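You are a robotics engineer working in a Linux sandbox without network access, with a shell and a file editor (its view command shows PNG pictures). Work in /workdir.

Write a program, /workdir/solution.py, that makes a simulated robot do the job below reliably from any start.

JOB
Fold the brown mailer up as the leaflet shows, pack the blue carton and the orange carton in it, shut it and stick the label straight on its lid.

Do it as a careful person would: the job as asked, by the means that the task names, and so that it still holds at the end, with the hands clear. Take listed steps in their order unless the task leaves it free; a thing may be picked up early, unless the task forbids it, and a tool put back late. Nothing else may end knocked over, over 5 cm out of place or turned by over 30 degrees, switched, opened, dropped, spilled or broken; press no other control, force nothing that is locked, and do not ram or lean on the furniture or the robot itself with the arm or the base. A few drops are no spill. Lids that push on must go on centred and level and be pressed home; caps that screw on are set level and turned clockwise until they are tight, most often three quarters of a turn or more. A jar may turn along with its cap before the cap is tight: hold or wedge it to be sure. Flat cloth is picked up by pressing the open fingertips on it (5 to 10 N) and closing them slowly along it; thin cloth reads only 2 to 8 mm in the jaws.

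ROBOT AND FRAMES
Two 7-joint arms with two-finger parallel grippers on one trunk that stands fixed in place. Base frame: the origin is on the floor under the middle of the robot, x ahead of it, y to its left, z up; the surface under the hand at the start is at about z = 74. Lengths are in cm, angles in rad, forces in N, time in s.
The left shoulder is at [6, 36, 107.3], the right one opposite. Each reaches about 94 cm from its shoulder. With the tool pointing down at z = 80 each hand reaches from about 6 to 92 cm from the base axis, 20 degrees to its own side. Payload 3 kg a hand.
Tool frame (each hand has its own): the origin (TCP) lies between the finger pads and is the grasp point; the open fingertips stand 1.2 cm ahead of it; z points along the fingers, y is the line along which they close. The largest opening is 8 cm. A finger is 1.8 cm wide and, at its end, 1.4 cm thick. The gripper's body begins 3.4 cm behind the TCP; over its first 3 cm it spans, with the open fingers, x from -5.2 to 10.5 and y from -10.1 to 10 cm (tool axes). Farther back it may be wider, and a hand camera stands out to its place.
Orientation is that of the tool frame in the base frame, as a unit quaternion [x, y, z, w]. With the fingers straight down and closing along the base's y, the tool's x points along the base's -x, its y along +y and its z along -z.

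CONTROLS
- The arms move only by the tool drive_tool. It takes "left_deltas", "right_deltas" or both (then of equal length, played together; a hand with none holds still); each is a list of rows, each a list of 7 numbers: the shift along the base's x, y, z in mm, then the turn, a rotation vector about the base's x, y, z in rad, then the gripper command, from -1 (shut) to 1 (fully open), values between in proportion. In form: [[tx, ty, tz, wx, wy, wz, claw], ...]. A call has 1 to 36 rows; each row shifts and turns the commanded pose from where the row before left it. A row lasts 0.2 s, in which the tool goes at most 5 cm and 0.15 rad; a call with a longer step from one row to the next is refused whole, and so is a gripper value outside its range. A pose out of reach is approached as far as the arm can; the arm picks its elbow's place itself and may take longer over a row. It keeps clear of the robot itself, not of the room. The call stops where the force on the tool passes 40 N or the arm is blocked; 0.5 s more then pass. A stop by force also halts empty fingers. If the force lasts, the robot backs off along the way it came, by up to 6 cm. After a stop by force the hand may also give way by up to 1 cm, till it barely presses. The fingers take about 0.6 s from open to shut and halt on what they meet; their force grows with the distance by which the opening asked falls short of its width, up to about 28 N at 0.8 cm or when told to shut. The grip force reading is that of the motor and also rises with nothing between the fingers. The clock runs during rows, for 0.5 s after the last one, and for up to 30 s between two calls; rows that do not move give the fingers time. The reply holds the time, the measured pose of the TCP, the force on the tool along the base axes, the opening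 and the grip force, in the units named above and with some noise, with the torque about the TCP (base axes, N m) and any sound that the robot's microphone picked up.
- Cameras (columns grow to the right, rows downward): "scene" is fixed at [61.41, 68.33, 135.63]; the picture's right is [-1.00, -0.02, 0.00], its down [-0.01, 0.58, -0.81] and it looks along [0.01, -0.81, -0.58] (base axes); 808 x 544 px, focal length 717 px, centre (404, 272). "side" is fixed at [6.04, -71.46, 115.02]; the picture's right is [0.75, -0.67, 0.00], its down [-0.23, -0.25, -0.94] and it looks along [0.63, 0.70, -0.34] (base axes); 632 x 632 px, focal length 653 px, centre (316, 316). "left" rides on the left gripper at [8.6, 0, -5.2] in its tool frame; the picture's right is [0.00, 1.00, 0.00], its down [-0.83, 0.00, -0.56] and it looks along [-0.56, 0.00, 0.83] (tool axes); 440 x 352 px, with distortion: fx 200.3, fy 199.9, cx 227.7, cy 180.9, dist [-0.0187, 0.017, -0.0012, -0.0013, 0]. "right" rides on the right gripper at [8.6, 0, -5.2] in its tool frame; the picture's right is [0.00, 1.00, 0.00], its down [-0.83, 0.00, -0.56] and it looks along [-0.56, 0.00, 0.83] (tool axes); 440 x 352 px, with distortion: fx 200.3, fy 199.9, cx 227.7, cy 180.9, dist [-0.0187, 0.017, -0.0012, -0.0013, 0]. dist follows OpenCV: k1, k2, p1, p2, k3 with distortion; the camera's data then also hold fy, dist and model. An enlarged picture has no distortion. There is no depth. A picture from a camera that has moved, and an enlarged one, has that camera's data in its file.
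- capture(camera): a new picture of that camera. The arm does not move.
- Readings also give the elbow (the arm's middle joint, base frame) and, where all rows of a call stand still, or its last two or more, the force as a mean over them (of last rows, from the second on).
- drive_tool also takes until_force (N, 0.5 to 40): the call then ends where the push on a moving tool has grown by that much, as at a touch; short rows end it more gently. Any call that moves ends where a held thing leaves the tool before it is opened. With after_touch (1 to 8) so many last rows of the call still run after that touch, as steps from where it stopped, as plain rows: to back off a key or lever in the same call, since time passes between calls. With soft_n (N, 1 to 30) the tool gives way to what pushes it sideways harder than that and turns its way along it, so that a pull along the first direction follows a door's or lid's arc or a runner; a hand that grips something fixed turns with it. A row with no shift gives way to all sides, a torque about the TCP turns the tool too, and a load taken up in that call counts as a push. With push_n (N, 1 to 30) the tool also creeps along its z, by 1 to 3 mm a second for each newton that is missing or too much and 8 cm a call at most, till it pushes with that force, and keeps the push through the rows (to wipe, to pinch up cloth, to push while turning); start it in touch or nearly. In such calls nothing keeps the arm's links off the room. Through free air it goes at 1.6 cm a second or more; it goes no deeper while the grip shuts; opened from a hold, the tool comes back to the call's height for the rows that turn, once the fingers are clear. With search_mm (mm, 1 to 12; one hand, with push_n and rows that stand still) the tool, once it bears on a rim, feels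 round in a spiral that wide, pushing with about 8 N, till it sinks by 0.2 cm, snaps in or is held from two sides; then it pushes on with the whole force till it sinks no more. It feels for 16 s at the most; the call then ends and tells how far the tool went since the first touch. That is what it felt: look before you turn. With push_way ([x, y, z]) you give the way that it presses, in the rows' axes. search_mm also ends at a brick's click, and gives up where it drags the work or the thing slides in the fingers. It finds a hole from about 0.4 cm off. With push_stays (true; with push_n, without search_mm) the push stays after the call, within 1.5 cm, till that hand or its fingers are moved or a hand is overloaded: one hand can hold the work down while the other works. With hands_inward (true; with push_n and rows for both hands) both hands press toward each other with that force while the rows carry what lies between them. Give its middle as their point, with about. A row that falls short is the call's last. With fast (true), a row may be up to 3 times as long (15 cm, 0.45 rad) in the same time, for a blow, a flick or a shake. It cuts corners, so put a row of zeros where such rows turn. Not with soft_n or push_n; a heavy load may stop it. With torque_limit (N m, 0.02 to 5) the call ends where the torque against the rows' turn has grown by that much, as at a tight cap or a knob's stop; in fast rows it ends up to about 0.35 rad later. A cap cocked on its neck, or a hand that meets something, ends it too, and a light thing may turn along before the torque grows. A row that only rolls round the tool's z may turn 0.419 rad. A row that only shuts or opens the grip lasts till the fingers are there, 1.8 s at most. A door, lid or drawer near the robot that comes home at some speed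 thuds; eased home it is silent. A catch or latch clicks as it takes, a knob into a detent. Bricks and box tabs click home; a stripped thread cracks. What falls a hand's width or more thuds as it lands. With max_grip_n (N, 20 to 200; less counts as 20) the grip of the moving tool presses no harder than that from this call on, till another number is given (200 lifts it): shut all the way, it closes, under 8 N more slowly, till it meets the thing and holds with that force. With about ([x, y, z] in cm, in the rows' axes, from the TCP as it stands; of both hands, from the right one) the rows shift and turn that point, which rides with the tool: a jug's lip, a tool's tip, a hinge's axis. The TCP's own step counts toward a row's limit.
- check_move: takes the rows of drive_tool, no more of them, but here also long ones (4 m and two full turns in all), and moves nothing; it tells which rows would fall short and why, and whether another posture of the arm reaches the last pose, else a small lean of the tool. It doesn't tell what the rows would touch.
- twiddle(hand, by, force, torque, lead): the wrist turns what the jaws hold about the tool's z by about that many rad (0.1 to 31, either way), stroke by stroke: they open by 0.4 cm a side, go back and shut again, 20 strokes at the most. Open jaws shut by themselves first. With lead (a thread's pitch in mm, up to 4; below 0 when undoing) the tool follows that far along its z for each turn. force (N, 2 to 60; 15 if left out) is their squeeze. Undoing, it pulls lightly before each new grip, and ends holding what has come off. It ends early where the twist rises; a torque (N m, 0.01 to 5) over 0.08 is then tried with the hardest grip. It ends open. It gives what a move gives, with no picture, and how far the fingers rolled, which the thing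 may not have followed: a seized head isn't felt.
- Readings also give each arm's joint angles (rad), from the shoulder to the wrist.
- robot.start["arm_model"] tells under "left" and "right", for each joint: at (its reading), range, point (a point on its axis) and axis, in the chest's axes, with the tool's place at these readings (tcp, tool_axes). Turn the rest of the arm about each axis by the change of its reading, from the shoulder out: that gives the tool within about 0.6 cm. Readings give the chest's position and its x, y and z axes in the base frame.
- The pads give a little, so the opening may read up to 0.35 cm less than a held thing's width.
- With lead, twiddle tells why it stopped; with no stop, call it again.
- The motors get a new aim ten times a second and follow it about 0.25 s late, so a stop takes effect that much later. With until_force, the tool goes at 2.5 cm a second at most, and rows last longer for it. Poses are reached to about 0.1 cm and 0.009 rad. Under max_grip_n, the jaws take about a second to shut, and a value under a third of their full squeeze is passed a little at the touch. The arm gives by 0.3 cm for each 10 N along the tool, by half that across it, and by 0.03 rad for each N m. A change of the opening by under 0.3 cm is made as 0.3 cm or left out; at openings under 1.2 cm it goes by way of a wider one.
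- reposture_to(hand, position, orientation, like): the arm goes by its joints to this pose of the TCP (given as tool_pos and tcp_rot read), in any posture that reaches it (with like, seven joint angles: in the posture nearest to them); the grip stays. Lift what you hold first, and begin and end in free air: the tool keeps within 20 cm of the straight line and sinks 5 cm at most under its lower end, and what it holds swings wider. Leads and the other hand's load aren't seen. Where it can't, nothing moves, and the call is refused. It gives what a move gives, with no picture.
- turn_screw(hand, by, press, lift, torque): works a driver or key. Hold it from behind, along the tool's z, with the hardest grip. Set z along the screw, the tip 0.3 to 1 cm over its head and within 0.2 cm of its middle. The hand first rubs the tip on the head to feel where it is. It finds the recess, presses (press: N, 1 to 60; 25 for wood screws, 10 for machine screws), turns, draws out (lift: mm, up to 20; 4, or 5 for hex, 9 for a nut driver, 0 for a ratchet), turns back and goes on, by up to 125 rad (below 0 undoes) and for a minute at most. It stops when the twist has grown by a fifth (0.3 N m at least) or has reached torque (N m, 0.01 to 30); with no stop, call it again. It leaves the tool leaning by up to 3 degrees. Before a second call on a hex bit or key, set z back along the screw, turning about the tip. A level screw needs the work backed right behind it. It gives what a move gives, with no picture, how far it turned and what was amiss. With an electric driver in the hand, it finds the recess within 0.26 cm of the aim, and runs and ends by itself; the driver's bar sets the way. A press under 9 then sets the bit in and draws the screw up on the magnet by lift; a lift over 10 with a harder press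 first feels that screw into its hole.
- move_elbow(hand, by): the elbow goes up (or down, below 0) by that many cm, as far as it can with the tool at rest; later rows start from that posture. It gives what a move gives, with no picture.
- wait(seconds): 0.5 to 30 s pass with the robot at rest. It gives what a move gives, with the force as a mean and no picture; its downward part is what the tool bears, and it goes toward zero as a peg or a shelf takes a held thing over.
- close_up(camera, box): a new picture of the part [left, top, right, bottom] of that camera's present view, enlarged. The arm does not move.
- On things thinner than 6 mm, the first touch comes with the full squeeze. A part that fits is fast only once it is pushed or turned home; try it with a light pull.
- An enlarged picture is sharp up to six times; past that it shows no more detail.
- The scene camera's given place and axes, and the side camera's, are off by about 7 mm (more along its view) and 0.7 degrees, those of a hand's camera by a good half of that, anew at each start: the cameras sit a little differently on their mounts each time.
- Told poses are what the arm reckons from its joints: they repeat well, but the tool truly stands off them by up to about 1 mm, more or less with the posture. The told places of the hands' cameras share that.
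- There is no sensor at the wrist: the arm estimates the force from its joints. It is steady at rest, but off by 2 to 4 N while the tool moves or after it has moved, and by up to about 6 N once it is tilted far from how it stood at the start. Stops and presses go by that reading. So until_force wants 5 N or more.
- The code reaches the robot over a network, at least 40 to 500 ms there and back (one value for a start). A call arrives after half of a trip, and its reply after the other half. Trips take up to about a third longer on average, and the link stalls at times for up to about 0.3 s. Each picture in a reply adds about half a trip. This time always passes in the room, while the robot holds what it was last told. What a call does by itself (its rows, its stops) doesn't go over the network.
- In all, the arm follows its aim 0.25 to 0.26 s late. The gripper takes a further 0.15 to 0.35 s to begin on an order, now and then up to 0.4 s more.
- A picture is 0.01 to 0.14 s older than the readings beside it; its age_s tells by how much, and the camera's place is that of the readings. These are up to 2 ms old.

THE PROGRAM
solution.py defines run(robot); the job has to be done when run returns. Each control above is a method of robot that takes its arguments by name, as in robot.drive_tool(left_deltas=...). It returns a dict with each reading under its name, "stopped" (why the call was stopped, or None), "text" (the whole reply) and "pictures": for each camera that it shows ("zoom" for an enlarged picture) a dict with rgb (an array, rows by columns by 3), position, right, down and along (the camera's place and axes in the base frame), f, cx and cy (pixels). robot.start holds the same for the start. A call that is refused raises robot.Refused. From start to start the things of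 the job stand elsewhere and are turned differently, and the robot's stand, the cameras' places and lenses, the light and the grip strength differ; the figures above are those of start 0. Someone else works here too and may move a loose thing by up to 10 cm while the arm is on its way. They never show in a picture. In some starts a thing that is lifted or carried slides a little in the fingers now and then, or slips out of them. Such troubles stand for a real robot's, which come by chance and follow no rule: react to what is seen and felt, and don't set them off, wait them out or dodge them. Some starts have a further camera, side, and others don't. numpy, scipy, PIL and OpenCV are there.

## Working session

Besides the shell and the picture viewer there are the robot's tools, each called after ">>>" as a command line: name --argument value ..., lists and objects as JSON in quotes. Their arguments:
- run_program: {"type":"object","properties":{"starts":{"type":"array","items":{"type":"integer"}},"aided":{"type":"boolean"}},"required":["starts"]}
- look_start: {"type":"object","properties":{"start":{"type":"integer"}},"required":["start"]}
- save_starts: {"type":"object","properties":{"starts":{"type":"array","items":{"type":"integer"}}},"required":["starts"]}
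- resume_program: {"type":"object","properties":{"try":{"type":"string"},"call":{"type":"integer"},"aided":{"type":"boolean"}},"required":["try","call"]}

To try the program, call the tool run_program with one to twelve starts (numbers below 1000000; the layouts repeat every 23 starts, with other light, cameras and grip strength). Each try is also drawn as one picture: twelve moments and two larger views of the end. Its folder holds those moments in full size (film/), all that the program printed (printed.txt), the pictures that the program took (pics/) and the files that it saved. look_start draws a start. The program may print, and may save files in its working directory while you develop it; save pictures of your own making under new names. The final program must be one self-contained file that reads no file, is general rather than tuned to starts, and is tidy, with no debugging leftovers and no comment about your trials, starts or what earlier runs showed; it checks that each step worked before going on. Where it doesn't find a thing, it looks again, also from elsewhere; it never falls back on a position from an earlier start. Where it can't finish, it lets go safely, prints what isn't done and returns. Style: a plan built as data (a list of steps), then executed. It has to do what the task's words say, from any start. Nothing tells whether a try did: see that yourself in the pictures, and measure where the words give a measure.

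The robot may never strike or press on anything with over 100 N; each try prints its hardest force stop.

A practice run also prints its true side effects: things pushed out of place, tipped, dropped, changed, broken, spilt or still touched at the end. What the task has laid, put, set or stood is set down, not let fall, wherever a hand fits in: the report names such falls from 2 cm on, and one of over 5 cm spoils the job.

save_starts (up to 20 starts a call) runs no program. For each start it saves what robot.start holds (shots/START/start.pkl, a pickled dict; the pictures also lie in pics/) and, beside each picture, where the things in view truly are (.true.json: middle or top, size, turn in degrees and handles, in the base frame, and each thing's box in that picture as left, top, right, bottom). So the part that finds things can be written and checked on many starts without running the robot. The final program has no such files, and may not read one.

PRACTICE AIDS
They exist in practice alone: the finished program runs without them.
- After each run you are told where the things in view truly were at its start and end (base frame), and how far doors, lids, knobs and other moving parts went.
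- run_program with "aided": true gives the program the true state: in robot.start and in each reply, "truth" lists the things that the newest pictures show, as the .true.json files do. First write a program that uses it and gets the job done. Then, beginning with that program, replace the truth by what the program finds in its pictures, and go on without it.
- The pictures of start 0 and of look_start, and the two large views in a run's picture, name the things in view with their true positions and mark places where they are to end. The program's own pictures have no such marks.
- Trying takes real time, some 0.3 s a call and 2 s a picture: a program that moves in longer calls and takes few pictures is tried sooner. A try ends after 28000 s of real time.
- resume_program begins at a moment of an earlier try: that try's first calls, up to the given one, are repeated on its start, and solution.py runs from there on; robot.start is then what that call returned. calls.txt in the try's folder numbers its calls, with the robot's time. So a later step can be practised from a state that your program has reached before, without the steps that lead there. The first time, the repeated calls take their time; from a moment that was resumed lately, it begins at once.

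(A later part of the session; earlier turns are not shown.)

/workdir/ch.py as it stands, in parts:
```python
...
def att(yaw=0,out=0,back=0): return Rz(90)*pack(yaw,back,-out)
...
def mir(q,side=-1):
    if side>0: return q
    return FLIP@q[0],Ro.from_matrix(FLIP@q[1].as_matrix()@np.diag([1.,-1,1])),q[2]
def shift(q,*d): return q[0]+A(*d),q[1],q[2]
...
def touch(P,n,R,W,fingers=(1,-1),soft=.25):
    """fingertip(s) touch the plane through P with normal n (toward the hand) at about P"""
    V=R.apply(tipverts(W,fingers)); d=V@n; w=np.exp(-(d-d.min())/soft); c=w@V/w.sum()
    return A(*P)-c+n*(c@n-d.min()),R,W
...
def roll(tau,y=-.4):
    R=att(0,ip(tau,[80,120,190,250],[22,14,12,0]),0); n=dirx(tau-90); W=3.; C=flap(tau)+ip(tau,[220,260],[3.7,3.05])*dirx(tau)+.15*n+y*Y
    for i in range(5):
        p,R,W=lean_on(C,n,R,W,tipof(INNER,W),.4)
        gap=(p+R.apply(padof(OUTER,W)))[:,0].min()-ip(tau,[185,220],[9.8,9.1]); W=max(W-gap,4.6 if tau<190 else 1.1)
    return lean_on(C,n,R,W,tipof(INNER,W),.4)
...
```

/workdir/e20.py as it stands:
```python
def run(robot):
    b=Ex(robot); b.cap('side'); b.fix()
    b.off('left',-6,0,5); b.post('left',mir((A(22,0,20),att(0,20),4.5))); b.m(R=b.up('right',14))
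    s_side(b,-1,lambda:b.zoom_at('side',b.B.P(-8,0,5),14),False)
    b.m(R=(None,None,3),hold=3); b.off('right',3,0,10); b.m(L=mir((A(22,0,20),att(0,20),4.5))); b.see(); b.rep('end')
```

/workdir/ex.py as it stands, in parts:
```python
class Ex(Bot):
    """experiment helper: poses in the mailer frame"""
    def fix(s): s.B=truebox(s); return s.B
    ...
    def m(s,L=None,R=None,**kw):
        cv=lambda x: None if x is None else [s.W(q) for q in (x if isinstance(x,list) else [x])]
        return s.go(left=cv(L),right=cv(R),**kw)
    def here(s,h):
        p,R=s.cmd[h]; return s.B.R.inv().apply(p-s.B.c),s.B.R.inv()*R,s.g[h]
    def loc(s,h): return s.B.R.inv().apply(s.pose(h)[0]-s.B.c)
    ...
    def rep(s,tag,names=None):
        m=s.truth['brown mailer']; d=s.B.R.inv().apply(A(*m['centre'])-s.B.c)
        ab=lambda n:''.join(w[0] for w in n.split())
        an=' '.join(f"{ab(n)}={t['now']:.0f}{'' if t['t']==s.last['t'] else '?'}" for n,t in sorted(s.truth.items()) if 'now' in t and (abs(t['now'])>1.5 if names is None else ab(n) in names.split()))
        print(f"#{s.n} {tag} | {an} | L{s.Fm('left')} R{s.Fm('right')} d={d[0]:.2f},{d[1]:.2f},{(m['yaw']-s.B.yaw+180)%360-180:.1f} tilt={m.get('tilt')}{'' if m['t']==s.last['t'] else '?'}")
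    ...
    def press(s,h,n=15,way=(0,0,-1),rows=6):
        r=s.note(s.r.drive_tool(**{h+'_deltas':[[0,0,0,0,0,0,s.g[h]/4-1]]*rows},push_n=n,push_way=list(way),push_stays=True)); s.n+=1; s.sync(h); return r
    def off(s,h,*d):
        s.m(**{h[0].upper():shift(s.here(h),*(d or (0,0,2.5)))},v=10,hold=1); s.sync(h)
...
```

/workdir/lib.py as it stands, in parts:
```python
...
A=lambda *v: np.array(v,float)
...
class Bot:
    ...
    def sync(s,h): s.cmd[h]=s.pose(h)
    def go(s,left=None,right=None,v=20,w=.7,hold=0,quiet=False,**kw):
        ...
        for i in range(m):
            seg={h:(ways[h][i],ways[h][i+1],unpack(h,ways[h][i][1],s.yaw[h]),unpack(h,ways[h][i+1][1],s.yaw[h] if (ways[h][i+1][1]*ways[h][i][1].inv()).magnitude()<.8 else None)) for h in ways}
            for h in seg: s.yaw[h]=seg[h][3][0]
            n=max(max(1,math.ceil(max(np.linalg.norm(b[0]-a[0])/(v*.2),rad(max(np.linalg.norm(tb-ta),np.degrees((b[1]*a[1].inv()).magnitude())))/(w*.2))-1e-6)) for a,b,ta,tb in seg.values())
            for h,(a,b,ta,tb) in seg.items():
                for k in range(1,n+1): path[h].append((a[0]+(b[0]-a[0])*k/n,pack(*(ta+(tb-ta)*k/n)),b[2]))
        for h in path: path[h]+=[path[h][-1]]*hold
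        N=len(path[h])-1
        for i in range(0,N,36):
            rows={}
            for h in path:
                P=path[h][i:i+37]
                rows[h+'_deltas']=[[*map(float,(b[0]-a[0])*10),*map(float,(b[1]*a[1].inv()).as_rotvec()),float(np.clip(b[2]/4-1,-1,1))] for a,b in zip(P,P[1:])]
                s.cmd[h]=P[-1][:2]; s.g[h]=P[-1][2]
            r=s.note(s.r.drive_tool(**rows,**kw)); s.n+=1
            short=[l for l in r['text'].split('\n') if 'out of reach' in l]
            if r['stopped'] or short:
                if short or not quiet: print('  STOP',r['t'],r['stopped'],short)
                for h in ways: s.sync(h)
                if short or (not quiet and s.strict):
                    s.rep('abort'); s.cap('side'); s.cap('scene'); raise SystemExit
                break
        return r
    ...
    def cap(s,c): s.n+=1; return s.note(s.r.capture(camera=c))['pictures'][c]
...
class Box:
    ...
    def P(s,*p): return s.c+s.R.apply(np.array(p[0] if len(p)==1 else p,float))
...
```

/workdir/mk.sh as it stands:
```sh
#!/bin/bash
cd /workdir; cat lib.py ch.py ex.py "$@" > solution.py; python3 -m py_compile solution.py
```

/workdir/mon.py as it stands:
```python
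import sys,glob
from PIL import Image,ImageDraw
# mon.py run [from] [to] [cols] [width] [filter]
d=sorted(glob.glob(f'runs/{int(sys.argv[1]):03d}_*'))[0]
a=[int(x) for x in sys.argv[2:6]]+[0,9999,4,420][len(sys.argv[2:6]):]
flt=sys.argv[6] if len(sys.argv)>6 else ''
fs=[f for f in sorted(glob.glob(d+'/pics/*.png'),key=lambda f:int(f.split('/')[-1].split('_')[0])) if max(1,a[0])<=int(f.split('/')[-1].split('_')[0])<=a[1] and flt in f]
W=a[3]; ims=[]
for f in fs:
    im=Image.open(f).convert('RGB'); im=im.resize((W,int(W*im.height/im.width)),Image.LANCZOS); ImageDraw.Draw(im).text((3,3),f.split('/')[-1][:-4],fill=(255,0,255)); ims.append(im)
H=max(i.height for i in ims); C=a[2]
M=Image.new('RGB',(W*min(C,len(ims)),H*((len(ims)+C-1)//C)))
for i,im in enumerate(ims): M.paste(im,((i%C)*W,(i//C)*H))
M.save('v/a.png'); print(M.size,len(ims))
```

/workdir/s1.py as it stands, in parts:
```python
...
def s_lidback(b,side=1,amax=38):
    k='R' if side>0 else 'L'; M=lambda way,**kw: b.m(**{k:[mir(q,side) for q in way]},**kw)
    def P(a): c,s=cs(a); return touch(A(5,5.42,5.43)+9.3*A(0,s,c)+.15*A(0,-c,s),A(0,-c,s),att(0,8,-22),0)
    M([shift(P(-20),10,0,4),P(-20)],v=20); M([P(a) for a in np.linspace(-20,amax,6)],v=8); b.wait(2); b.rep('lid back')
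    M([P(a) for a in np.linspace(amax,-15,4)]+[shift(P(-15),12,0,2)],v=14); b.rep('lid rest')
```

```bash
cd /workdir; sed -i 's/touch(A(5,5.42,5.43)+9.3\*A(0,s,c)+.15\*A(0,-c,s),A(0,-c,s),att(0,8,-22),0)/touch(A(6,5.42,5.43)+9.3*A(0,s,c)+.15*A(0,-c,s),A(0,-c,s),att(0,25,-22),0)/' s1.py; ./mk.sh s1.py e20.py; cat kin.py
```

```text
import numpy as np, pickle
from scipy.spatial.transform import Rotation as Ro
_S=pickle.load(open('/workdir/shots/0/start.pkl','rb'))
MODEL=_S['arm_model']; CH=np.array([0,0.02,107.29])
def rot(a,t):
    K=np.array([[0,-a[2],a[1]],[a[2],0,-a[0]],[-a[1],a[0],0]]); return np.eye(3)+np.sin(t)*K+(1-np.cos(t))*K@K
class Kin:
    def __init__(s,h):
        m=MODEL[h]; s.at=np.array(m['at']); s.rng=np.array(m['range']); s.pt=np.array(m['point'])+CH
        s.ax=np.array(m['axis']); s.ax/=np.linalg.norm(s.ax,axis=1)[:,None]; s.tcp=np.array(m['tcp'])+CH; s.R0=np.array(m['tool_axes']).T
    def fk(s,q):
        R=np.eye(3); t=np.zeros(3); P=[];X=[]
        for i in range(7):
            P.append(R@s.pt[i]+t); X.append(R@s.ax[i]); r=rot(s.ax[i],q[i]-s.at[i])
            t=t+R@(s.pt[i]-r@s.pt[i]); R=R@r
        return R@s.tcp+t,R@s.R0,np.array(P),np.array(X)
    def ik(s,p,R,q,n=60,center=0.0):
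        R=R.as_matrix(); q=np.array(q,float); mid=s.rng.mean(1); half=(s.rng[:,1]-s.rng[:,0])/2
        for i in range(n):
            tp,tR,P,X=s.fk(q); e=np.r_[(p-tp)/30,Ro.from_matrix(R@tR.T).as_rotvec()]
            if np.linalg.norm(e)<1e-4 and center==0: break
            J=np.vstack([np.cross(X,tp-P).T/30,X.T]); Jp=J.T@np.linalg.inv(J@J.T+1e-4*np.eye(6))
            d=Jp@e; g=-((q-mid)/half)**5*center; d=d+g-Jp@(J@g)
            d*=min(1,.4/max(1e-9,np.abs(d).max())); q=np.clip(q+d,s.rng[:,0],s.rng[:,1])
        tp,tR,P,X=s.fk(q)
        return q,np.linalg.norm(p-tp)+30*Ro.from_matrix(R@tR.T).magnitude()
    def margin(s,q): return np.minimum(q-s.rng[:,0],s.rng[:,1]-q)
```

>>> resume_program --try "052_start2" --call 122 --aided true

```text
start 2: the program ran to its end; ended at 316 s after 9 calls; force stops 0; side effects: pk mailer front is still touched; picture: runs/055_start2/film.png
truly, at the start (base frame, cm): brown mailer middle [58.9, -1.4, 74.1], turned -84.0 degrees; blue carton middle [77.7, -18.1, 75.1], turned 65.0 degrees; brown mailer inside top [59.3, -1.3, 74.3], turned -84.0 degrees; orange carton middle [58.6, -36.2, 75.1], turned 85.0 degrees; label middle [63.8, 31.1, 81.5], turned -115.0 degrees; brown mailer right front ear middle [52.2, -13.0, 74.1], turned to -0.0 degrees (shut 90.0, open 0.0); brown mailer right inner wall middle [60.7, -18.7, 74.1], turned to 0.0 degrees (shut 90.0, open 0.0); brown mailer right wall top middle [60.4, -15.8, 74.1], turned to 0.0 degrees (shut 90.0, open 0.0); brown mailer right outer wall middle [60.1, -12.8, 74.1], turned to -0.0 degrees (shut 90.0, open 0.0); label feeder middle [67.9, 29.1, 77.7], turned -115.0 degrees; brown mailer front wall middle [50.9, -2.2, 74.1], turned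 to 0.0 degrees (shut 90.0, open 0.0); brown mailer right back ear middle [67.9, -11.3, 74.1], turned to 0.0 degrees (shut 90.0, open 0.0); brown mailer left inner wall middle [57.0, 15.9, 74.1], turned to 0.0 degrees (shut 90.0, open 0.0); brown mailer back wall middle [66.9, -0.5, 74.1], turned to -0.0 degrees (shut 90.0, open 0.0); brown mailer left wall top middle [57.3, 13.0, 74.1], turned to 0.0 degrees (shut 90.0, open 0.0); brown mailer left back ear middle [65.6, 10.3, 74.1], turned to 0.0 degrees (shut 90.0, open 0.0)
truly, at the end (base frame, cm): brown mailer middle [48.8, -4.8, 74.2], turned -73.0 degrees; blue carton middle [77.7, -18.1, 75.1], turned 65.0 degrees; brown mailer inside top [49.2, -4.6, 74.3], turned -73.0 degrees; orange carton middle [58.6, -36.2, 75.1], turned 85.0 degrees; label middle [63.8, 31.1, 81.5], turned -115.0 degrees; brown mailer left lid wing middle [50.7, 5.9, 84.8], turned to 1.4 degrees (shut 90.0, open 0.0); brown mailer front wall middle [43.6, -6.4, 76.8], turned to 88.3 degrees (shut 90.0, open 0.0); brown mailer right inner wall middle [51.2, -12.5, 77.0], turned to 99.7 degrees (shut 90.0, open 0.0); brown mailer right wall top middle [51.3, -12.9, 79.5], turned to 79.4 degrees (shut 90.0, open 0.0); brown mailer right outer wall middle [51.4, -13.2, 76.8], turned to 89.6 degrees (shut 90.0, open 0.0); brown mailer tuck flap middle [53.0, -3.5, 92.2], turned to -1.3 degrees (shut 90.0, open 0.0); brown mailer lid middle [53.6, -3.3, 84.7], turned to 5.4 degrees (shut 90.0, open 0.0); brown mailer left back ear middle [49.2, 4.4, 76.7], turned to 85.2 degrees (shut 90.0, open 0.0); brown mailer left front ear middle [43.2, 2.7, 76.7], turned to 84.3 degrees (shut 90.0, open 0.0); brown mailer back wall middle [54.0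, -3.2, 76.8], turned to 89.6 degrees (shut 90.0, open 0.0); brown mailer right lid wing middle [56.2, -12.5, 84.8], turned to 6.8 degrees (shut 90.0, open 0.0)
truly, parts that move: brown mailer right front ear turns from 90 (shut) to 0 (open) degrees: -0 at the start, -0 to 89.5 on the way, 89.5 at the end; brown mailer right inner wall turns from 90 (shut) to 0 (open) degrees: 0 at the start, 0 to 99.7 on the way, 99.7 at the end; brown mailer right wall top turns from 90 (shut) to 0 (open) degrees: 0 at the start, 0 to 79.6 on the way, 79.4 at the end; brown mailer right outer wall turns from 90 (shut) to 0 (open) degrees: -0 at the start, -0 to 89.6 on the way, 89.6 at the end; brown mailer front wall turns from 90 (shut) to 0 (open) degrees: 0 at the start, 0 to 88.3 on the way, 88.3 at the end; brown mailer right back ear turns from 90 (shut) to 0 (open) degrees: 0 at the start, 0 to 0 on the way, 0 at the end; brown mailer left inner wall turns from 90 (shut) to 0 (open) degrees: 0 at the start, 0 to 0 on the way, 0 at the end; brown mailer back wall turns from 90 (shut) to 0 (open) degrees: -0 at the start, -0 to 89.6 on the way, 89.6 at the end
   post 4.1s [0.42 0.2  0.   1.95 0.   1.   0.52] [ 0.05 -0.13  0.33  2.63  0.67  0.57 -0.07] [9.51, 33.21, 139.61] None
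#6 pinched | bw=90 fw=88 lbe=85 lfe=84 l=5 rfe=90 riw=100 rlw=7 row=90 rwt=79 | L[-0.6  0.1 -0.5] R[-0.7  0.3  0.3] d=0.10,-0.03,0.0 tilt=0
  STOP 314.6 None ['left hand out of reach, approached as far as the arm can: row 7 (row 7: the arm would meet the other arm; short by 0.4 cm and 0.0 rad)']
#7 abort | bw=90 fw=88 lbe=85 lfe=84 l=5 rfe=90 riw=100 rlw=7? row=90 rwt=79 | L[-0.9  2.1  1.3] R[-1.2  0.4  1.1] d=0.07,-0.12,0.0 tilt=0
```

```bash
cd /workdir; python3 mon.py 55 165 999 2 700; tail -5 runs/055_start2/calls.txt
```

```text
(1400, 700) 2
127 309.2 s drive_tool
128 310.9 s drive_tool
129 314.6 s drive_tool
130 314.9 s capture
131 315.4 s capture
```

View /workdir/v/a.png

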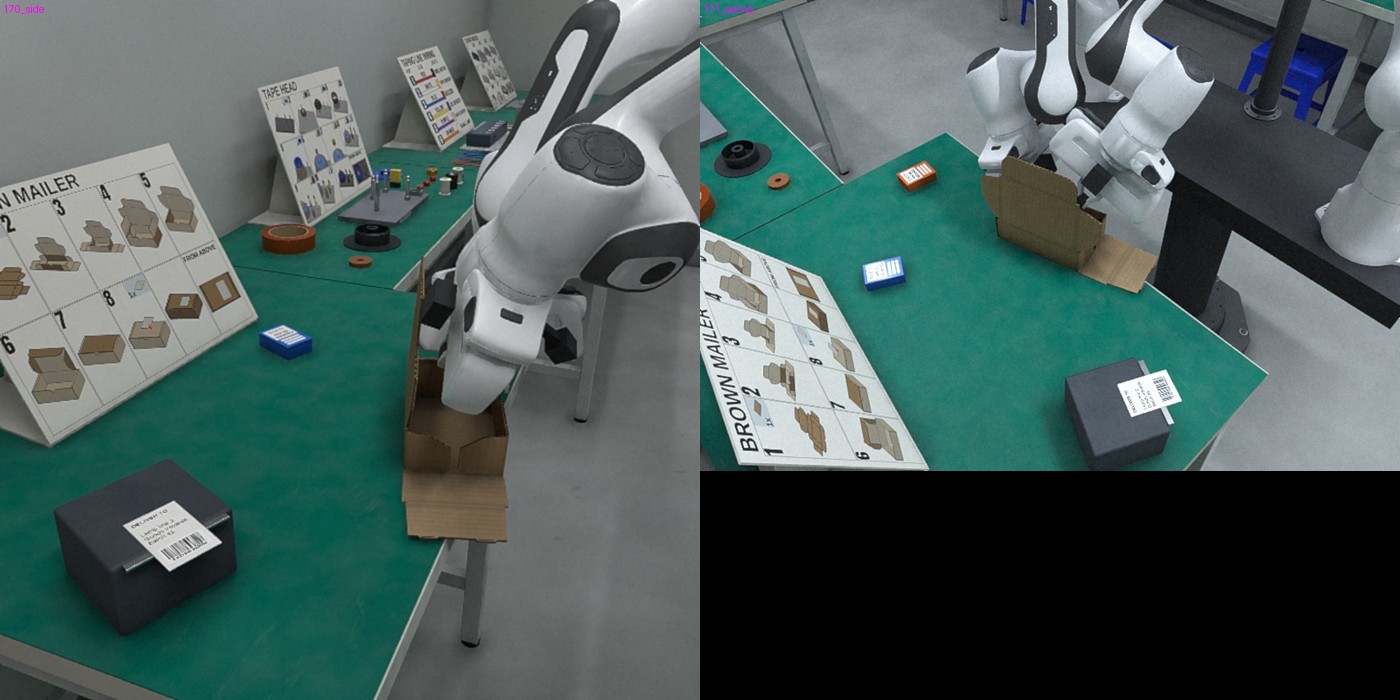

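```bash
cd /workdir; python3 - <<'E'
s=open('s1.py').read()
s=s.replace("touch(A(6,5.42,5.43)+9.3*A(0,s,c)+.15*A(0,-c,s),A(0,-c,s),att(0,25,-22),0)","touch(A(9.3,5.42,5.43)+7.8*A(0,s,c)+.15*A(0,-c,s),A(0,-c,s),att(90,26,0),0)")
s=s.replace("M([shift(P(-20),10,0,4),P(-20)],v=20)","M([shift(P(-20),10,0,4),shift(P(-20),8,0,2),P(-20)],v=20)")
s=s.replace("[shift(P(-15),12,0,2)]","[shift(P(-15),10,0,2)]")
open('s1.py','w').write(s)
s=open('lib.py').read()
s=s.replace("s.rep('abort');","s.rep('abort'); print(s.last['left_joint angles'],s.last['right_joint angles']);")
open('lib.py','w').write(s)
E
./mk.sh s1.py e20.py
```

```text
(no output)
```

>>> resume_program --try "052_start2" --call 122 --aided true

```text
start 2: the program ran to its end; ended at 372 s after 35 calls; force stops 0; side effects: none; picture: runs/056_start2/film.png
truly, at the start (base frame, cm): brown mailer middle [58.9, -1.4, 74.1], turned -84.0 degrees; blue carton middle [77.7, -18.1, 75.1], turned 65.0 degrees; brown mailer inside top [59.3, -1.3, 74.3], turned -84.0 degrees; orange carton middle [58.6, -36.2, 75.1], turned 85.0 degrees; label middle [63.8, 31.1, 81.5], turned -115.0 degrees; brown mailer right front ear middle [52.2, -13.0, 74.1], turned to -0.0 degrees (shut 90.0, open 0.0); brown mailer right inner wall middle [60.7, -18.7, 74.1], turned to 0.0 degrees (shut 90.0, open 0.0); brown mailer right wall top middle [60.4, -15.8, 74.1], turned to 0.0 degrees (shut 90.0, open 0.0); brown mailer right outer wall middle [60.1, -12.8, 74.1], turned to -0.0 degrees (shut 90.0, open 0.0); label feeder middle [67.9, 29.1, 77.7], turned -115.0 degrees; brown mailer front wall middle [50.9, -2.2, 74.1], turned to 0.0 degrees (shut 90.0, open 0.0); brown mailer right back ear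 middle [67.9, -11.3, 74.1], turned to 0.0 degrees (shut 90.0, open 0.0); brown mailer left inner wall middle [57.0, 15.9, 74.1], turned to 0.0 degrees (shut 90.0, open 0.0); brown mailer back wall middle [66.9, -0.5, 74.1], turned to -0.0 degrees (shut 90.0, open 0.0); brown mailer left wall top middle [57.3, 13.0, 74.1], turned to 0.0 degrees (shut 90.0, open 0.0); brown mailer left back ear middle [65.6, 10.3, 74.1], turned to 0.0 degrees (shut 90.0, open 0.0)
truly, at the end (base frame, cm): brown mailer middle [48.8, -4.7, 74.1], turned -73.0 degrees; blue carton middle [77.7, -18.1, 75.1], turned 65.0 degrees; brown mailer inside top [49.2, -4.6, 74.3], turned -73.0 degrees; orange carton middle [58.6, -36.2, 75.1], turned 85.0 degrees; label middle [63.8, 31.1, 81.5], turned -115.0 degrees; brown mailer right wall top middle [51.3, -12.8, 79.5], turned to 79.3 degrees (shut 90.0, open 0.0); brown mailer right lid wing middle [57.7, -12.0, 84.8], turned to 6.9 degrees (shut 90.0, open 0.0); brown mailer right inner wall middle [51.2, -12.5, 77.0], turned to 99.8 degrees (shut 90.0, open 0.0); brown mailer right outer wall middle [51.4, -13.1, 76.8], turned to 89.5 degrees (shut 90.0, open 0.0); brown mailer right back ear middle [54.3, -11.9, 76.8], turned to 89.5 degrees (shut 90.0, open 0.0); brown mailer front wall middle [43.6, -6.3, 76.8], turned to 88.4 degrees (shut 90.0, open 0.0); brown mailer lid middle [55.0, -2.8, 84.6], turned to -7.8 degrees (shut 90.0, open 0.0); brown mailer tuck flap middle [56.3, -2.4, 92.0], turned to -1.3 degrees (shut 90.0, open 0.0); brown mailer left lid wing middle [52.2, 6.4, 84.7], turned to -1.3 degrees (shut 90.0, open 0.0); brown mailer left wall top middle [45.2, 6.8, 78.6], turned to 56.5 degrees (shut 90.0, open 0.0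); brown mailer back wall middle [54.0, -3.1, 76.8], turned to 87.9 degrees (shut 90.0, open 0.0)
truly, parts that move: brown mailer right front ear turns from 90 (shut) to 0 (open) degrees: -0 at the start, -0 to 89.5 on the way, 89.5 at the end; brown mailer right inner wall turns from 90 (shut) to 0 (open) degrees: 0 at the start, 0 to 99.8 on the way, 99.8 at the end; brown mailer right wall top turns from 90 (shut) to 0 (open) degrees: 0 at the start, 0 to 79.6 on the way, 79.3 at the end; brown mailer right outer wall turns from 90 (shut) to 0 (open) degrees: -0 at the start, -0 to 89.6 on the way, 89.5 at the end; brown mailer front wall turns from 90 (shut) to 0 (open) degrees: 0 at the start, 0 to 88.5 on the way, 88.4 at the end; brown mailer right back ear turns from 90 (shut) to 0 (open) degrees: 0 at the start, 0 to 89.5 on the way, 89.5 at the end; brown mailer left inner wall turns from 90 (shut) to 0 (open) degrees: 0 at the start, 0 to 73.9 on the way, 41 at the end; brown mailer back wall turns from 90 (shut) to 0 (open) degrees: -0 at the start, -0 to 89.7 on the way, 87.9 at the end
] None
#6 pinched | bw=90 fw=88 lbe=85 lfe=84 l=6 rfe=90 riw=100 rlw=7 row=90 rwt=79 | L[-0.2  0.5 -0.6] R[-0.5  0.2  0.4] d=0.04,-0.22,0.0 tilt=0
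#9 lid back | bw=83 fw=88 lbe=85 lfe=84 llw=-10 l=-20 rfe=89 riw=100 rlw=7? row=90 rwt=79 | L[-1.5 -1.6  2.3] R[-0.9  3.2  1.8] d=0.22,0.04,-2.0 tilt=0
#10 lid rest | bw=88 fw=88 lbe=85? lfe=84 l=-8 rfe=90 riw=100 rlw=7 row=90 rwt=79 | L[-0.5  1.6 -0.4] R[-1.   1.2  0.1] d=0.04,-0.22,0.0 tilt=0
#14 rolled | bw=88 fw=88 lbe=85 lfe=84 low=-2 l=-8? rfe=90 riw=100 rlw=7? row=90 rwt=79 | L[ 0.1  1.  -0.3] R[-1.1  0.3  0.4] d=0.26,-0.18,0.0 tilt=14
#16 flat | bw=88? fw=88 lbe=85 lfe=85 liw=6 low=47 lwt=7 l=-8? rfe=90 riw=100 rlw=7? row=90 rwt=79 | L[-1.1  1.5  0.9] R[1.5 0.7 3.9] d=-0.03,-0.10,0.0 tilt=2
#19 190 | bw=88 fw=88 lbe=90 lfe=90 liw=9 low=90 lwt=89 l=-8? rfe=90 riw=100 rlw=7? row=90 rwt=79 | L[-1.4  1.9  3.4] R[ 2.6 -0.3  2. ] d=0.04,-0.22,0.0 tilt=0
#21 rest | bw=88? fw=88 lbe=86 lfe=85 low=90? lwt=49 l=-8? rbe=90 rfe=90 riw=100 rlw=7? row=90 rwt=79 | L[-0.1  0.7 -0.8] R[ 0.5 -0.6  1.5] d=-0.06,-0.19,0.0 tilt=0
#22 150 | bw=88? fw=88 lbe=89 lfe=89 liw=3 low=82 lwt=66 l=-8? rbe=90? rfe=90 riw=100 rlw=7? row=90 rwt=79 | L[-1.   1.   0.8] R[1.  0.3 1.5] d=0.04,-0.22,0.0 tilt=0
#23 200 | bw=88? fw=88 lbe=90 lfe=90 liw=8 low=90 lwt=96 l=-8? rbe=90? rfe=90 riw=100 rlw=7? row=90 rwt=79 | L[ 0.2 -0.1  0.8] R[0.5 0.3 2.2] d=0.04,-0.22,0.0 tilt=0
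     4.67 0.4
#24 240 | bw=88? fw=88 lbe=90 lfe=90 liw=49 low=90 lwt=99 l=-8? rbe=90 rfe=90 riw=100 rlw=7? row=90 rwt=79 | L[0.3 0.9 2.8] R[-1.2  0.7  2.2] d=-0.06,-0.19,0.0 tilt=0
     2.69 1.0
#25 262 | bw=88? fw=88 lbe=89 lfe=89 liw=63 low=89 lwt=97 l=-8? rbe=90 rfe=90 riw=100 rlw=7? row=90 rwt=79 | L[ 4.6 -2.8  8.4] R[-1.8  0.6  1.7] d=-0.09,-0.29,0.0 tilt=0
     2.07 12.2
#26 shut | bw=88? fw=88 lbe=89 lfe=89 liw=68 low=89 lwt=94 l=-8? rbe=90 rfe=90 riw=100 rlw=7? row=90 rwt=79 | L[7.2 0.4 6.7] R[-2.8  0.7  1.9] d=-0.09,-0.29,0.0 tilt=0
18.5
#27 pressed | bw=88? fw=88 lbe=89 lfe=89 liw=69 low=89 lwt=93 l=-8? rbe=90 rfe=90 riw=100 rlw=7? row=90 rwt=79 | L[ 0.8 -4.  26.5] R[-2.6  1.6  1.1] d=-0.09,-0.29,0.0 tilt=0
[-8.16 -0.45  3.47]
#31 done | bw=88? fw=88 lbe=86 lfe=85 liw=41 low=51 lwt=57 l=-8? rbe=90? rfe=90 riw=100 rlw=7? row=90 rwt=79 | L[-0.3  0.6 -1.2] R[-1.1  0.6  1.8] d=-0.06,-0.19,0.0 tilt=1
#35 end | bw=88 fw=88 lbe=86? lfe=85? liw=41? low=51? lwt=56 l=-8 rbe=90 rfe=90 riw=100 rlw=7 row=90 rwt=79 | L[-0.8  1.1  0. ] R[-0.3 -0.3  0.9] d=-0.06,-0.19,0.0 tilt=0
```

```bash
cd /workdir
sed -n 140,150p runs/056_start2/calls.txt
cat > e22.py <<'E'
def run(robot):
    b=Ex(robot); b.cap('side'); b.fix(); b.g['right']=0; b.g['left']=roll(240)[2]; side=-1; h='left'
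    M=lambda way,**kw: b.m(L=[mir(q,side) for q in way],**kw)
    st=lambda t:(b.rep(t,'bw fw liw low lwt'),print('    ',b.loc(h),b.last[h+'_grip_width'],b.last[h+'_grasp_force']))
    M([(A(8.05,-.4,3.1),att(0,-2,0),2.3)],v=3,hold=1); st('245')
    M([(A(8.2,-.4,3.1),att(0,3,0),1.2),(A(8.4,-.4,3.1),att(0,7,0),.5)],v=1,w=.15,hold=1); st('rolled 7')
    M([(A(8.5,-.4,3.1),att(0,12,0),.3)],v=1,w=.15,hold=1); st('rolled 12')
    M([(A(8.5,-.4,3.1),att(0,0,0),.3)],v=1,w=.2,hold=1); st('back')
    M([(A(8.5,-.4,3.1),att(0,0,0),.7)],hold=2); st('light')
    r=b.press(h,28,rows=12); st('pressed')
    q=roll(270)
    b.off(h,0,0,.7); M([(b.here(h)[0]*A(side,1,1),q[1],7)],hold=3); M([(A(8.5,q[0][1],10),q[1],7)]); st('done')
E
./mk.sh s1.py e22.py
```

```text
140 340.1 s wait
141 340.4 s close_up
142 343.0 s drive_tool
143 343.4 s close_up
144 347.2 s drive_tool
145 350.1 s drive_tool
146 352.3 s drive_tool
147 355.1 s drive_tool
148 356.5 s drive_tool
149 359.7 s drive_tool
150 361.0 s drive_tool
```

>>> resume_program --try "056_start2" --call 146 --aided true

```text
start 2: the program ran to its end; ended at 356 s after 4 calls; force stops 0; side effects: pk mailer front is still touched; pk mailer left side is still touched; pk mailer left inner is still touched; picture: runs/057_start2/film.png
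truly, at the start (base frame, cm): brown mailer middle [58.9, -1.4, 74.1], turned -84.0 degrees; blue carton middle [77.7, -18.1, 75.1], turned 65.0 degrees; brown mailer inside top [59.3, -1.3, 74.3], turned -84.0 degrees; orange carton middle [58.6, -36.2, 75.1], turned 85.0 degrees; label middle [63.8, 31.1, 81.5], turned -115.0 degrees; brown mailer right front ear middle [52.2, -13.0, 74.1], turned to -0.0 degrees (shut 90.0, open 0.0); brown mailer right inner wall middle [60.7, -18.7, 74.1], turned to 0.0 degrees (shut 90.0, open 0.0); brown mailer right wall top middle [60.4, -15.8, 74.1], turned to 0.0 degrees (shut 90.0, open 0.0); brown mailer right outer wall middle [60.1, -12.8, 74.1], turned to -0.0 degrees (shut 90.0, open 0.0); label feeder middle [67.9, 29.1, 77.7], turned -115.0 degrees; brown mailer front wall middle [50.9, -2.2, 74.1], turned to 0.0 degrees (shut 90.0, open 0.0); brown mailer right back ear middle [67.9, -11.3, 74.1], turned to 0.0 degrees (shut 90.0, open 0.0); brown mailer left inner wall middle [57.0, 15.9, 74.1], turned to 0.0 degrees (shut 90.0, open 0.0); brown mailer back wall middle [66.9, -0.5, 74.1], turned to -0.0 degrees (shut 90.0, open 0.0); brown mailer left wall top middle [57.3, 13.0, 74.1], turned to 0.0 degrees (shut 90.0, open 0.0); brown mailer left back ear middle [65.6, 10.3, 74.1], turned to 0.0 degrees (shut 90.0, open 0.0)
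truly, at the end (base frame, cm): brown mailer middle [48.8, -4.7, 74.2], turned -73.0 degrees; blue carton middle [77.7, -18.1, 75.1], turned 65.0 degrees; brown mailer inside top [49.1, -4.6, 74.3], turned -73.0 degrees; orange carton middle [58.6, -36.2, 75.1], turned 85.0 degrees; label middle [63.8, 31.1, 81.5], turned -115.0 degrees; brown mailer left inner wall middle [46.6, 2.3, 77.1], turned to 70.0 degrees (shut 90.0, open 0.0); brown mailer left outer wall middle [46.1, 3.8, 76.8], turned to 88.6 degrees (shut 90.0, open 0.0); brown mailer left wall top middle [46.2, 3.5, 79.5], turned to 89.3 degrees (shut 90.0, open 0.0); brown mailer left front ear middle [43.2, 2.5, 76.7], turned to 89.4 degrees (shut 90.0, open 0.0); brown mailer left back ear middle [49.2, 4.4, 76.8], turned to 89.3 degrees (shut 90.0, open 0.0); brown mailer front wall middle [43.5, -6.3, 76.8], turned to 88.4 degrees (shut 90.0, open 0.0); brown mailer right inner wall middle [51.2, -12.5, 77.0], turned to 99.8 degrees (shut 90.0, open 0.0); brown mailer right wall top middle [51.3, -12.9, 79.5], turned to 79.3 degrees (shut 90.0, open 0.0); brown mailer right outer wall middle [51.4, -13.2, 76.8], turned to 89.5 degrees (shut 90.0, open 0.0); brown mailer right back ear middle [54.3, -11.9, 76.8], turned to 89.5 degrees (shut 90.0, open 0.0); brown mailer back wall middle [54.0, -3.1, 76.8], turned to 87.9 degrees (shut 90.0, open 0.0)
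truly, parts that move: brown mailer right front ear turns from 90 (shut) to 0 (open) degrees: -0 at the start, -0 to 89.5 on the way, 89.5 at the end; brown mailer right inner wall turns from 90 (shut) to 0 (open) degrees: 0 at the start, 0 to 99.8 on the way, 99.8 at the end; brown mailer right wall top turns from 90 (shut) to 0 (open) degrees: 0 at the start, 0 to 79.6 on the way, 79.3 at the end; brown mailer right outer wall turns from 90 (shut) to 0 (open) degrees: -0 at the start, -0 to 89.6 on the way, 89.5 at the end; brown mailer front wall turns from 90 (shut) to 0 (open) degrees: 0 at the start, 0 to 88.5 on the way, 88.4 at the end; brown mailer right back ear turns from 90 (shut) to 0 (open) degrees: 0 at the start, 0 to 89.5 on the way, 89.5 at the end; brown mailer left inner wall turns from 90 (shut) to 0 (open) degrees: 0 at the start, 0 to 77.3 on the way, 70 at the end; brown mailer back wall turns from 90 (shut) to 0 (open) degrees: -0 at the start, -0 to 89.7 on the way, 87.9 at the end
  STOP 354.9 stopped in row 3 (left hand): the held thing left the tool; the commanded pose is now the measured one []
#2 abort | bw=88? fw=88 lbe=90 lfe=90 liw=77 low=90 lwt=85 rbe=90 rfe=90 riw=100 row=90 rwt=79 | L[-1.4 -0.6  0.3] R[ 0.3 -0.4  2.2] d=0.00,0.00,0.0 tilt=0
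[1.047, 0.525, -0.309, 2.271, 0.374, 0.407, 0.728] [0.332, 0.391, 0.197, 2.45, 1.086, 0.37, -2.402]
```

```bash
cd /workdir
python3 - <<'E'
s=open('lib.py').read()
s=s.replace("""        for i in range(0,N,36):
            rows={}""","""        i=-36
        while i+36<N:
            i+=36; rows={}""")
s=s.replace("""            if r['stopped'] or short:""","""            if r['stopped'] and 'left the tool' in r['stopped']:
                k=int(r['stopped'].split('row ')[1].split()[0]); i+=k-1; print('   (left the tool)')
                for h in ways: s.sync(h); path[h][i]=s.cmd[h]+(path[h][i][2],)
                i-=36; continue
            if r['stopped'] or short:""")
open('lib.py','w').write(s)
E
./mk.sh s1.py e22.py
```

```text
(no output)
```

>>> resume_program --try "056_start2" --call 146 --aided true

```text
start 2: the program ran to its end; ended at 371 s after 10 calls; force stops 0; side effects: pk mailer front is still touched; picture: runs/058_start2/film.png
truly, at the start (base frame, cm): brown mailer middle [58.9, -1.4, 74.1], turned -84.0 degrees; blue carton middle [77.7, -18.1, 75.1], turned 65.0 degrees; brown mailer inside top [59.3, -1.3, 74.3], turned -84.0 degrees; orange carton middle [58.6, -36.2, 75.1], turned 85.0 degrees; label middle [63.8, 31.1, 81.5], turned -115.0 degrees; brown mailer right front ear middle [52.2, -13.0, 74.1], turned to -0.0 degrees (shut 90.0, open 0.0); brown mailer right inner wall middle [60.7, -18.7, 74.1], turned to 0.0 degrees (shut 90.0, open 0.0); brown mailer right wall top middle [60.4, -15.8, 74.1], turned to 0.0 degrees (shut 90.0, open 0.0); brown mailer right outer wall middle [60.1, -12.8, 74.1], turned to -0.0 degrees (shut 90.0, open 0.0); label feeder middle [67.9, 29.1, 77.7], turned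 -115.0 degrees; brown mailer front wall middle [50.9, -2.2, 74.1], turned to 0.0 degrees (shut 90.0, open 0.0); brown mailer right back ear middle [67.9, -11.3, 74.1], turned to 0.0 degrees (shut 90.0, open 0.0); brown mailer left inner wall middle [57.0, 15.9, 74.1], turned to 0.0 degrees (shut 90.0, open 0.0); brown mailer back wall middle [66.9, -0.5, 74.1], turned to -0.0 degrees (shut 90.0, open 0.0); brown mailer left wall top middle [57.3, 13.0, 74.1], turned to 0.0 degrees (shut 90.0, open 0.0); brown mailer left back ear middle [65.6, 10.3, 74.1], turned to 0.0 degrees (shut 90.0, open 0.0)
truly, at the end (base frame, cm): brown mailer middle [48.8, -4.7, 74.2], turned -73.0 degrees; blue carton middle [77.7, -18.1, 75.1], turned 65.0 degrees; orange carton middle [58.6, -36.2, 75.1], turned 85.0 degrees; label middle [63.8, 31.1, 81.5], turned -115.0 degrees; brown mailer left wall top middle [46.2, 3.4, 79.5], turned to 90.5 degrees (shut 90.0, open 0.0); brown mailer front wall middle [43.6, -6.4, 76.8], turned to 88.6 degrees (shut 90.0, open 0.0); brown mailer right inner wall middle [51.2, -12.5, 77.0], turned to 99.9 degrees (shut 90.0, open 0.0); brown mailer right wall top middle [51.3, -12.9, 79.6], turned to 79.2 degrees (shut 90.0, open 0.0); brown mailer right outer wall middle [51.4, -13.2, 76.9], turned to 89.6 degrees (shut 90.0, open 0.0); brown mailer left inner wall middle [46.4, 3.0, 76.9], turned to 88.7 degrees (shut 90.0, open 0.0); brown mailer left outer wall middle [46.1, 3.7, 76.9], turned to 89.5 degrees (shut 90.0, open 0.0); brown mailer left lid wing middle [51.9, 6.3, 84.8], turned to -1.3 degrees (shut 90.0, open 0.0); brown mailer left front ear middle [43.3, 2.5, 76.7], turned to 89.4 degrees (shut 90.0, open 0.0); brown mailer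 right back ear middle [54.2, -12.0, 76.8], turned to 89.5 degrees (shut 90.0, open 0.0); brown mailer lid middle [54.7, -2.9, 84.7], turned to -7.8 degrees (shut 90.0, open 0.0); brown mailer back wall middle [54.0, -3.1, 76.9], turned to 89.3 degrees (shut 90.0, open 0.0)
truly, parts that move: brown mailer right front ear turns from 90 (shut) to 0 (open) degrees: -0 at the start, -0 to -0 on the way, -0 at the end; brown mailer right inner wall turns from 90 (shut) to 0 (open) degrees: 0 at the start, 0 to 99.9 on the way, 99.9 at the end; brown mailer right wall top turns from 90 (shut) to 0 (open) degrees: 0 at the start, 0 to 79.3 on the way, 79.2 at the end; brown mailer right outer wall turns from 90 (shut) to 0 (open) degrees: -0 at the start, -0 to 89.6 on the way, 89.6 at the end; brown mailer front wall turns from 90 (shut) to 0 (open) degrees: 0 at the start, 0 to 88.7 on the way, 88.6 at the end; brown mailer right back ear turns from 90 (shut) to 0 (open) degrees: 0 at the start, 0 to 89.5 on the way, 89.5 at the end; brown mailer left inner wall turns from 90 (shut) to 0 (open) degrees: 0 at the start, 0 to 105.9 on the way, 88.7 at the end; brown mailer back wall turns from 90 (shut) to 0 (open) degrees: -0 at the start, -0 to 89.3 on the way, 89.3 at the end
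#2 245 | bw=88 fw=88 liw=59 low=90 lwt=99 | L[5.6 1.1 4.2] R[-2.2  0.6  2. ] d=-0.03,-0.10,0.0 tilt=0
     [-7.87 -0.36  3.24] 2.41 2.3
#3 rolled 7 | bw=88 fw=88 liw=100 low=89 lwt=73 | L[-0.9 -1.1  6. ] R[-1.2 -0.5  2.2] d=-0.03,-0.10,0.0 tilt=0
     [-8.44 -0.38  3.25] 1.31 20.3
#4 rolled 12 | bw=88 fw=88 liw=106 low=90 lwt=74 | L[-0.3  0.7  5.8] R[-1.5 -0.3  3.3] d=0.00,0.00,0.0 tilt=0
     [-8.57 -0.36  3.22] 1.21 19.9
   SOUND heard: click, click ['stopped', 'text', 't', 'heard', 'truth', 'pictures']
#5 back | bw=89 fw=88 liw=100 low=90 lwt=81 | L[1.3 0.8 2.1] R[-0.7  0.2  2.4] d=-0.03,-0.10,0.0 tilt=0
     [-8.49 -0.37  3.15] 0.94 19.9
#6 light | bw=89 fw=89 liw=100 low=90 lwt=81 | L[-0.2 -0.3  2.9] R[-0.7  0.1  2.3] d=-0.03,-0.10,0.0 tilt=0
     [-8.49 -0.37  3.15] 0.95 6.0
#7 pressed | bw=89 fw=88 liw=90 low=90 lwt=91 | L[-4.4 -2.1 22.8] R[-0.1  1.2  1.9] d=-0.03,-0.10,0.0 tilt=0
     [-8.48 -0.3   2.15] 0.95 6.8
#10 done | bw=89 fw=89 liw=89 low=90 lwt=90 | L[ 0.8  0.9 -0.4] R[1.  0.3 1.1] d=0.10,-0.03,0.0 tilt=0
     [-8.54 -0.45  9.52] 7.0 0.1
```

```bash
cd /workdir
cut -c1-220 runs/052_start2/printed.txt | tail -14; tail -22 runs/052_start2/solution.py | cut -c1-260; tail -3 runs/058_start2/calls.txt
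```

```text
[ 8.48 -0.36  3.09] 0.94
#7 24 | bw=87 fw=88 lbe=85 lfe=84? llw=7 l=11 rbe=90 rfe=90 riw=116 rlw=2 row=90 rwt=64 | L[-3.5  3.1  0.3] R[-0.2 -5.1 21.6] d=-0.01,-0.40,2.0 tilt=0
[ 8.5  -0.31  2.56] 0.94
#8 30 | bw=87 fw=88 lbe=85 lfe=84? llw=7 l=10 rbe=90 rfe=90 riw=107 rlw=2 row=90 rwt=73 | L[-2.9  3.   0.4] R[-0.2 -7.6 29. ] d=-0.01,-0.40,2.0 tilt=0
[ 8.5  -0.3   2.39] 0.95
   SOUND heard: click, click ['stopped', 'text', 't', 'heard', 'truth', 'pictures']
#9 light | bw=88 fw=88 lbe=85 lfe=84? llw=7 l=10 rbe=90 rfe=90 riw=100 rlw=2 row=90 rwt=81 | L[-2.7  3.   0.6] R[-0.5 -6.9 27.7] d=-0.01,-0.40,2.0 tilt=0
8.2
#10 25 | bw=88 fw=88 lbe=85 lfe=84? llw=6 l=9 rbe=90 rfe=90 riw=100 rlw=2 row=90 rwt=81 | L[-2.9  2.8  0.5] R[ 0.3 -4.7 25. ] d=-0.01,-0.40,2.0 tilt=0
[ 8.52 -0.28  2.31] 0.99
#12 shut | bw=88 fw=88 lbe=85 lfe=84? llw=4 l=9 rbe=90 rfe=90 riw=100 rlw=3 row=90 rwt=81 | L[-0.7  2.5 -0.3] R[ 0.9 -2.2 14.8] d=-0.01,-0.40,3.0 tilt=0
#13 open | bw=88 fw=88 lbe=85 lfe=84? llw=2 l=7 rbe=90 rfe=90 riw=100 rlw=7 row=90 rwt=80 | L[-0.3  1.4 -0.1] R[-0.2 -1.3  1.7] d=0.08,-0.60,3.0 tilt=0
#15 off | bw=88 fw=88 lbe=85? lfe=84? l=6 rbe=90 rfe=90 riw=100 rlw=7 row=90 rwt=80 | L[-1.   0.8 -1.1] R[ 1.3 -1.2 -0.5] d=0.19,-0.41,4.0 tilt=0
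#16 done | bw=88 fw=88 lbe=85? lfe=84? l=6 rbe=90 rfe=90 riw=100 rlw=7 row=90 rwt=80 | L[-1.   0.8 -1.1] R[ 1.3 -1.2 -0.5] d=0.19,-0.41,4.0 tilt=0
    if upright: s_upright(b,side)
    M([shift(q,4,0,6),shift(q,4,0,-.5)],v=20)
    M(hw=[TH(g,a) for a in np.linspace(0,rho,4)[1:]],v=8,hold=2); b.rep('rolled')
    M([shift(q,0,0,-.5),q],v=8)
    S=np.linspace(0,1,8)[1:]; M([T(lift(55*s),rho*(1-s)) for s in S],[TH(g,rho*(1-s)) for s in S],v=6); b.rep('flat')
    M([lift(t) for t in np.linspace(55,190,13)],v=7); b.wait(2); look(); b.rep('190')
    q=lift(100); M([lift(t) for t in np.linspace(190,100,6)]+[shift(q,2,0,3.5)],v=12); look(); b.rep('rest')
    q=roll(80); M([shift(q,4,0,4),shift(q,4,0,-1.2),shift(q,-2,0,-.5)]+[roll(t) for t in np.linspace(115,150,4)],v=12); b.rep('150')
    for t0,t1 in((150,200),(200,240),(240,262)):
        M([roll(t) for t in np.linspace(t0,t1,7)],v=5); b.rep(t1); print('    ',b.last[h+'_grip_width'],b.last[h+'_grasp_force'])
    q=roll(270); r=M([(A(8.5,q[0][1],2.7),q[1],0)],v=3,hold=2); print([l for l in r['text'].split('\n') if 'sound' in l or 'click' in l]); look(); b.rep('shut')
    M([(A(8.5,q[0][1],2.7),q[1],3)],hold=3); M([(A(8.5,q[0][1],10),q[1],3)]); look(); b.rep('done')
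def run(robot):
    b=Ex(robot); b.cap('scene'); b.fix(); b.g['left']=b.g['right']=0
    b.m(L=(None,None,3),hold=3); b.rep('L open')
    q=put((-10,10,12.3),att(-90,-26,0),0,(0,0,1.2))
    b.m(L=[shift(b.here('left'),-2,0,5),shift(q,-6,-14,0),shift(q,-6,0,0),q],v=18); b.m(L=shift(q,0,-4.8,0),v=5); b.cap('scene'); b.rep('lid'); print(b.loc('left'),b.loc('right'))
    for n in(18,24,30): r=b.press('right',n,rows=10); b.rep(n); print(b.loc('right'),b.last['right_grip_width'])
    b.m(R=(None,None,.7),hold=2); b.rep('light');  print(b.last['right_grasp_force'])
    for n in(25,): r=b.press('right',n,rows=10); b.rep(n); print(b.loc('right'),b.last['right_grip_width'])
    b.off('right',0,0,.5); b.m(R=(None,None,0),hold=2); b.rep('shut')
    b.m(R=(None,None,7),hold=3); b.rep('open'); b.off('left',-5,3,0); b.off('right',0,0,8); b.rep('off'); b.cap('right'); b.rep('done')
154 366.8 s drive_tool
155 369.2 s drive_tool
156 370.5 s drive_tool
```

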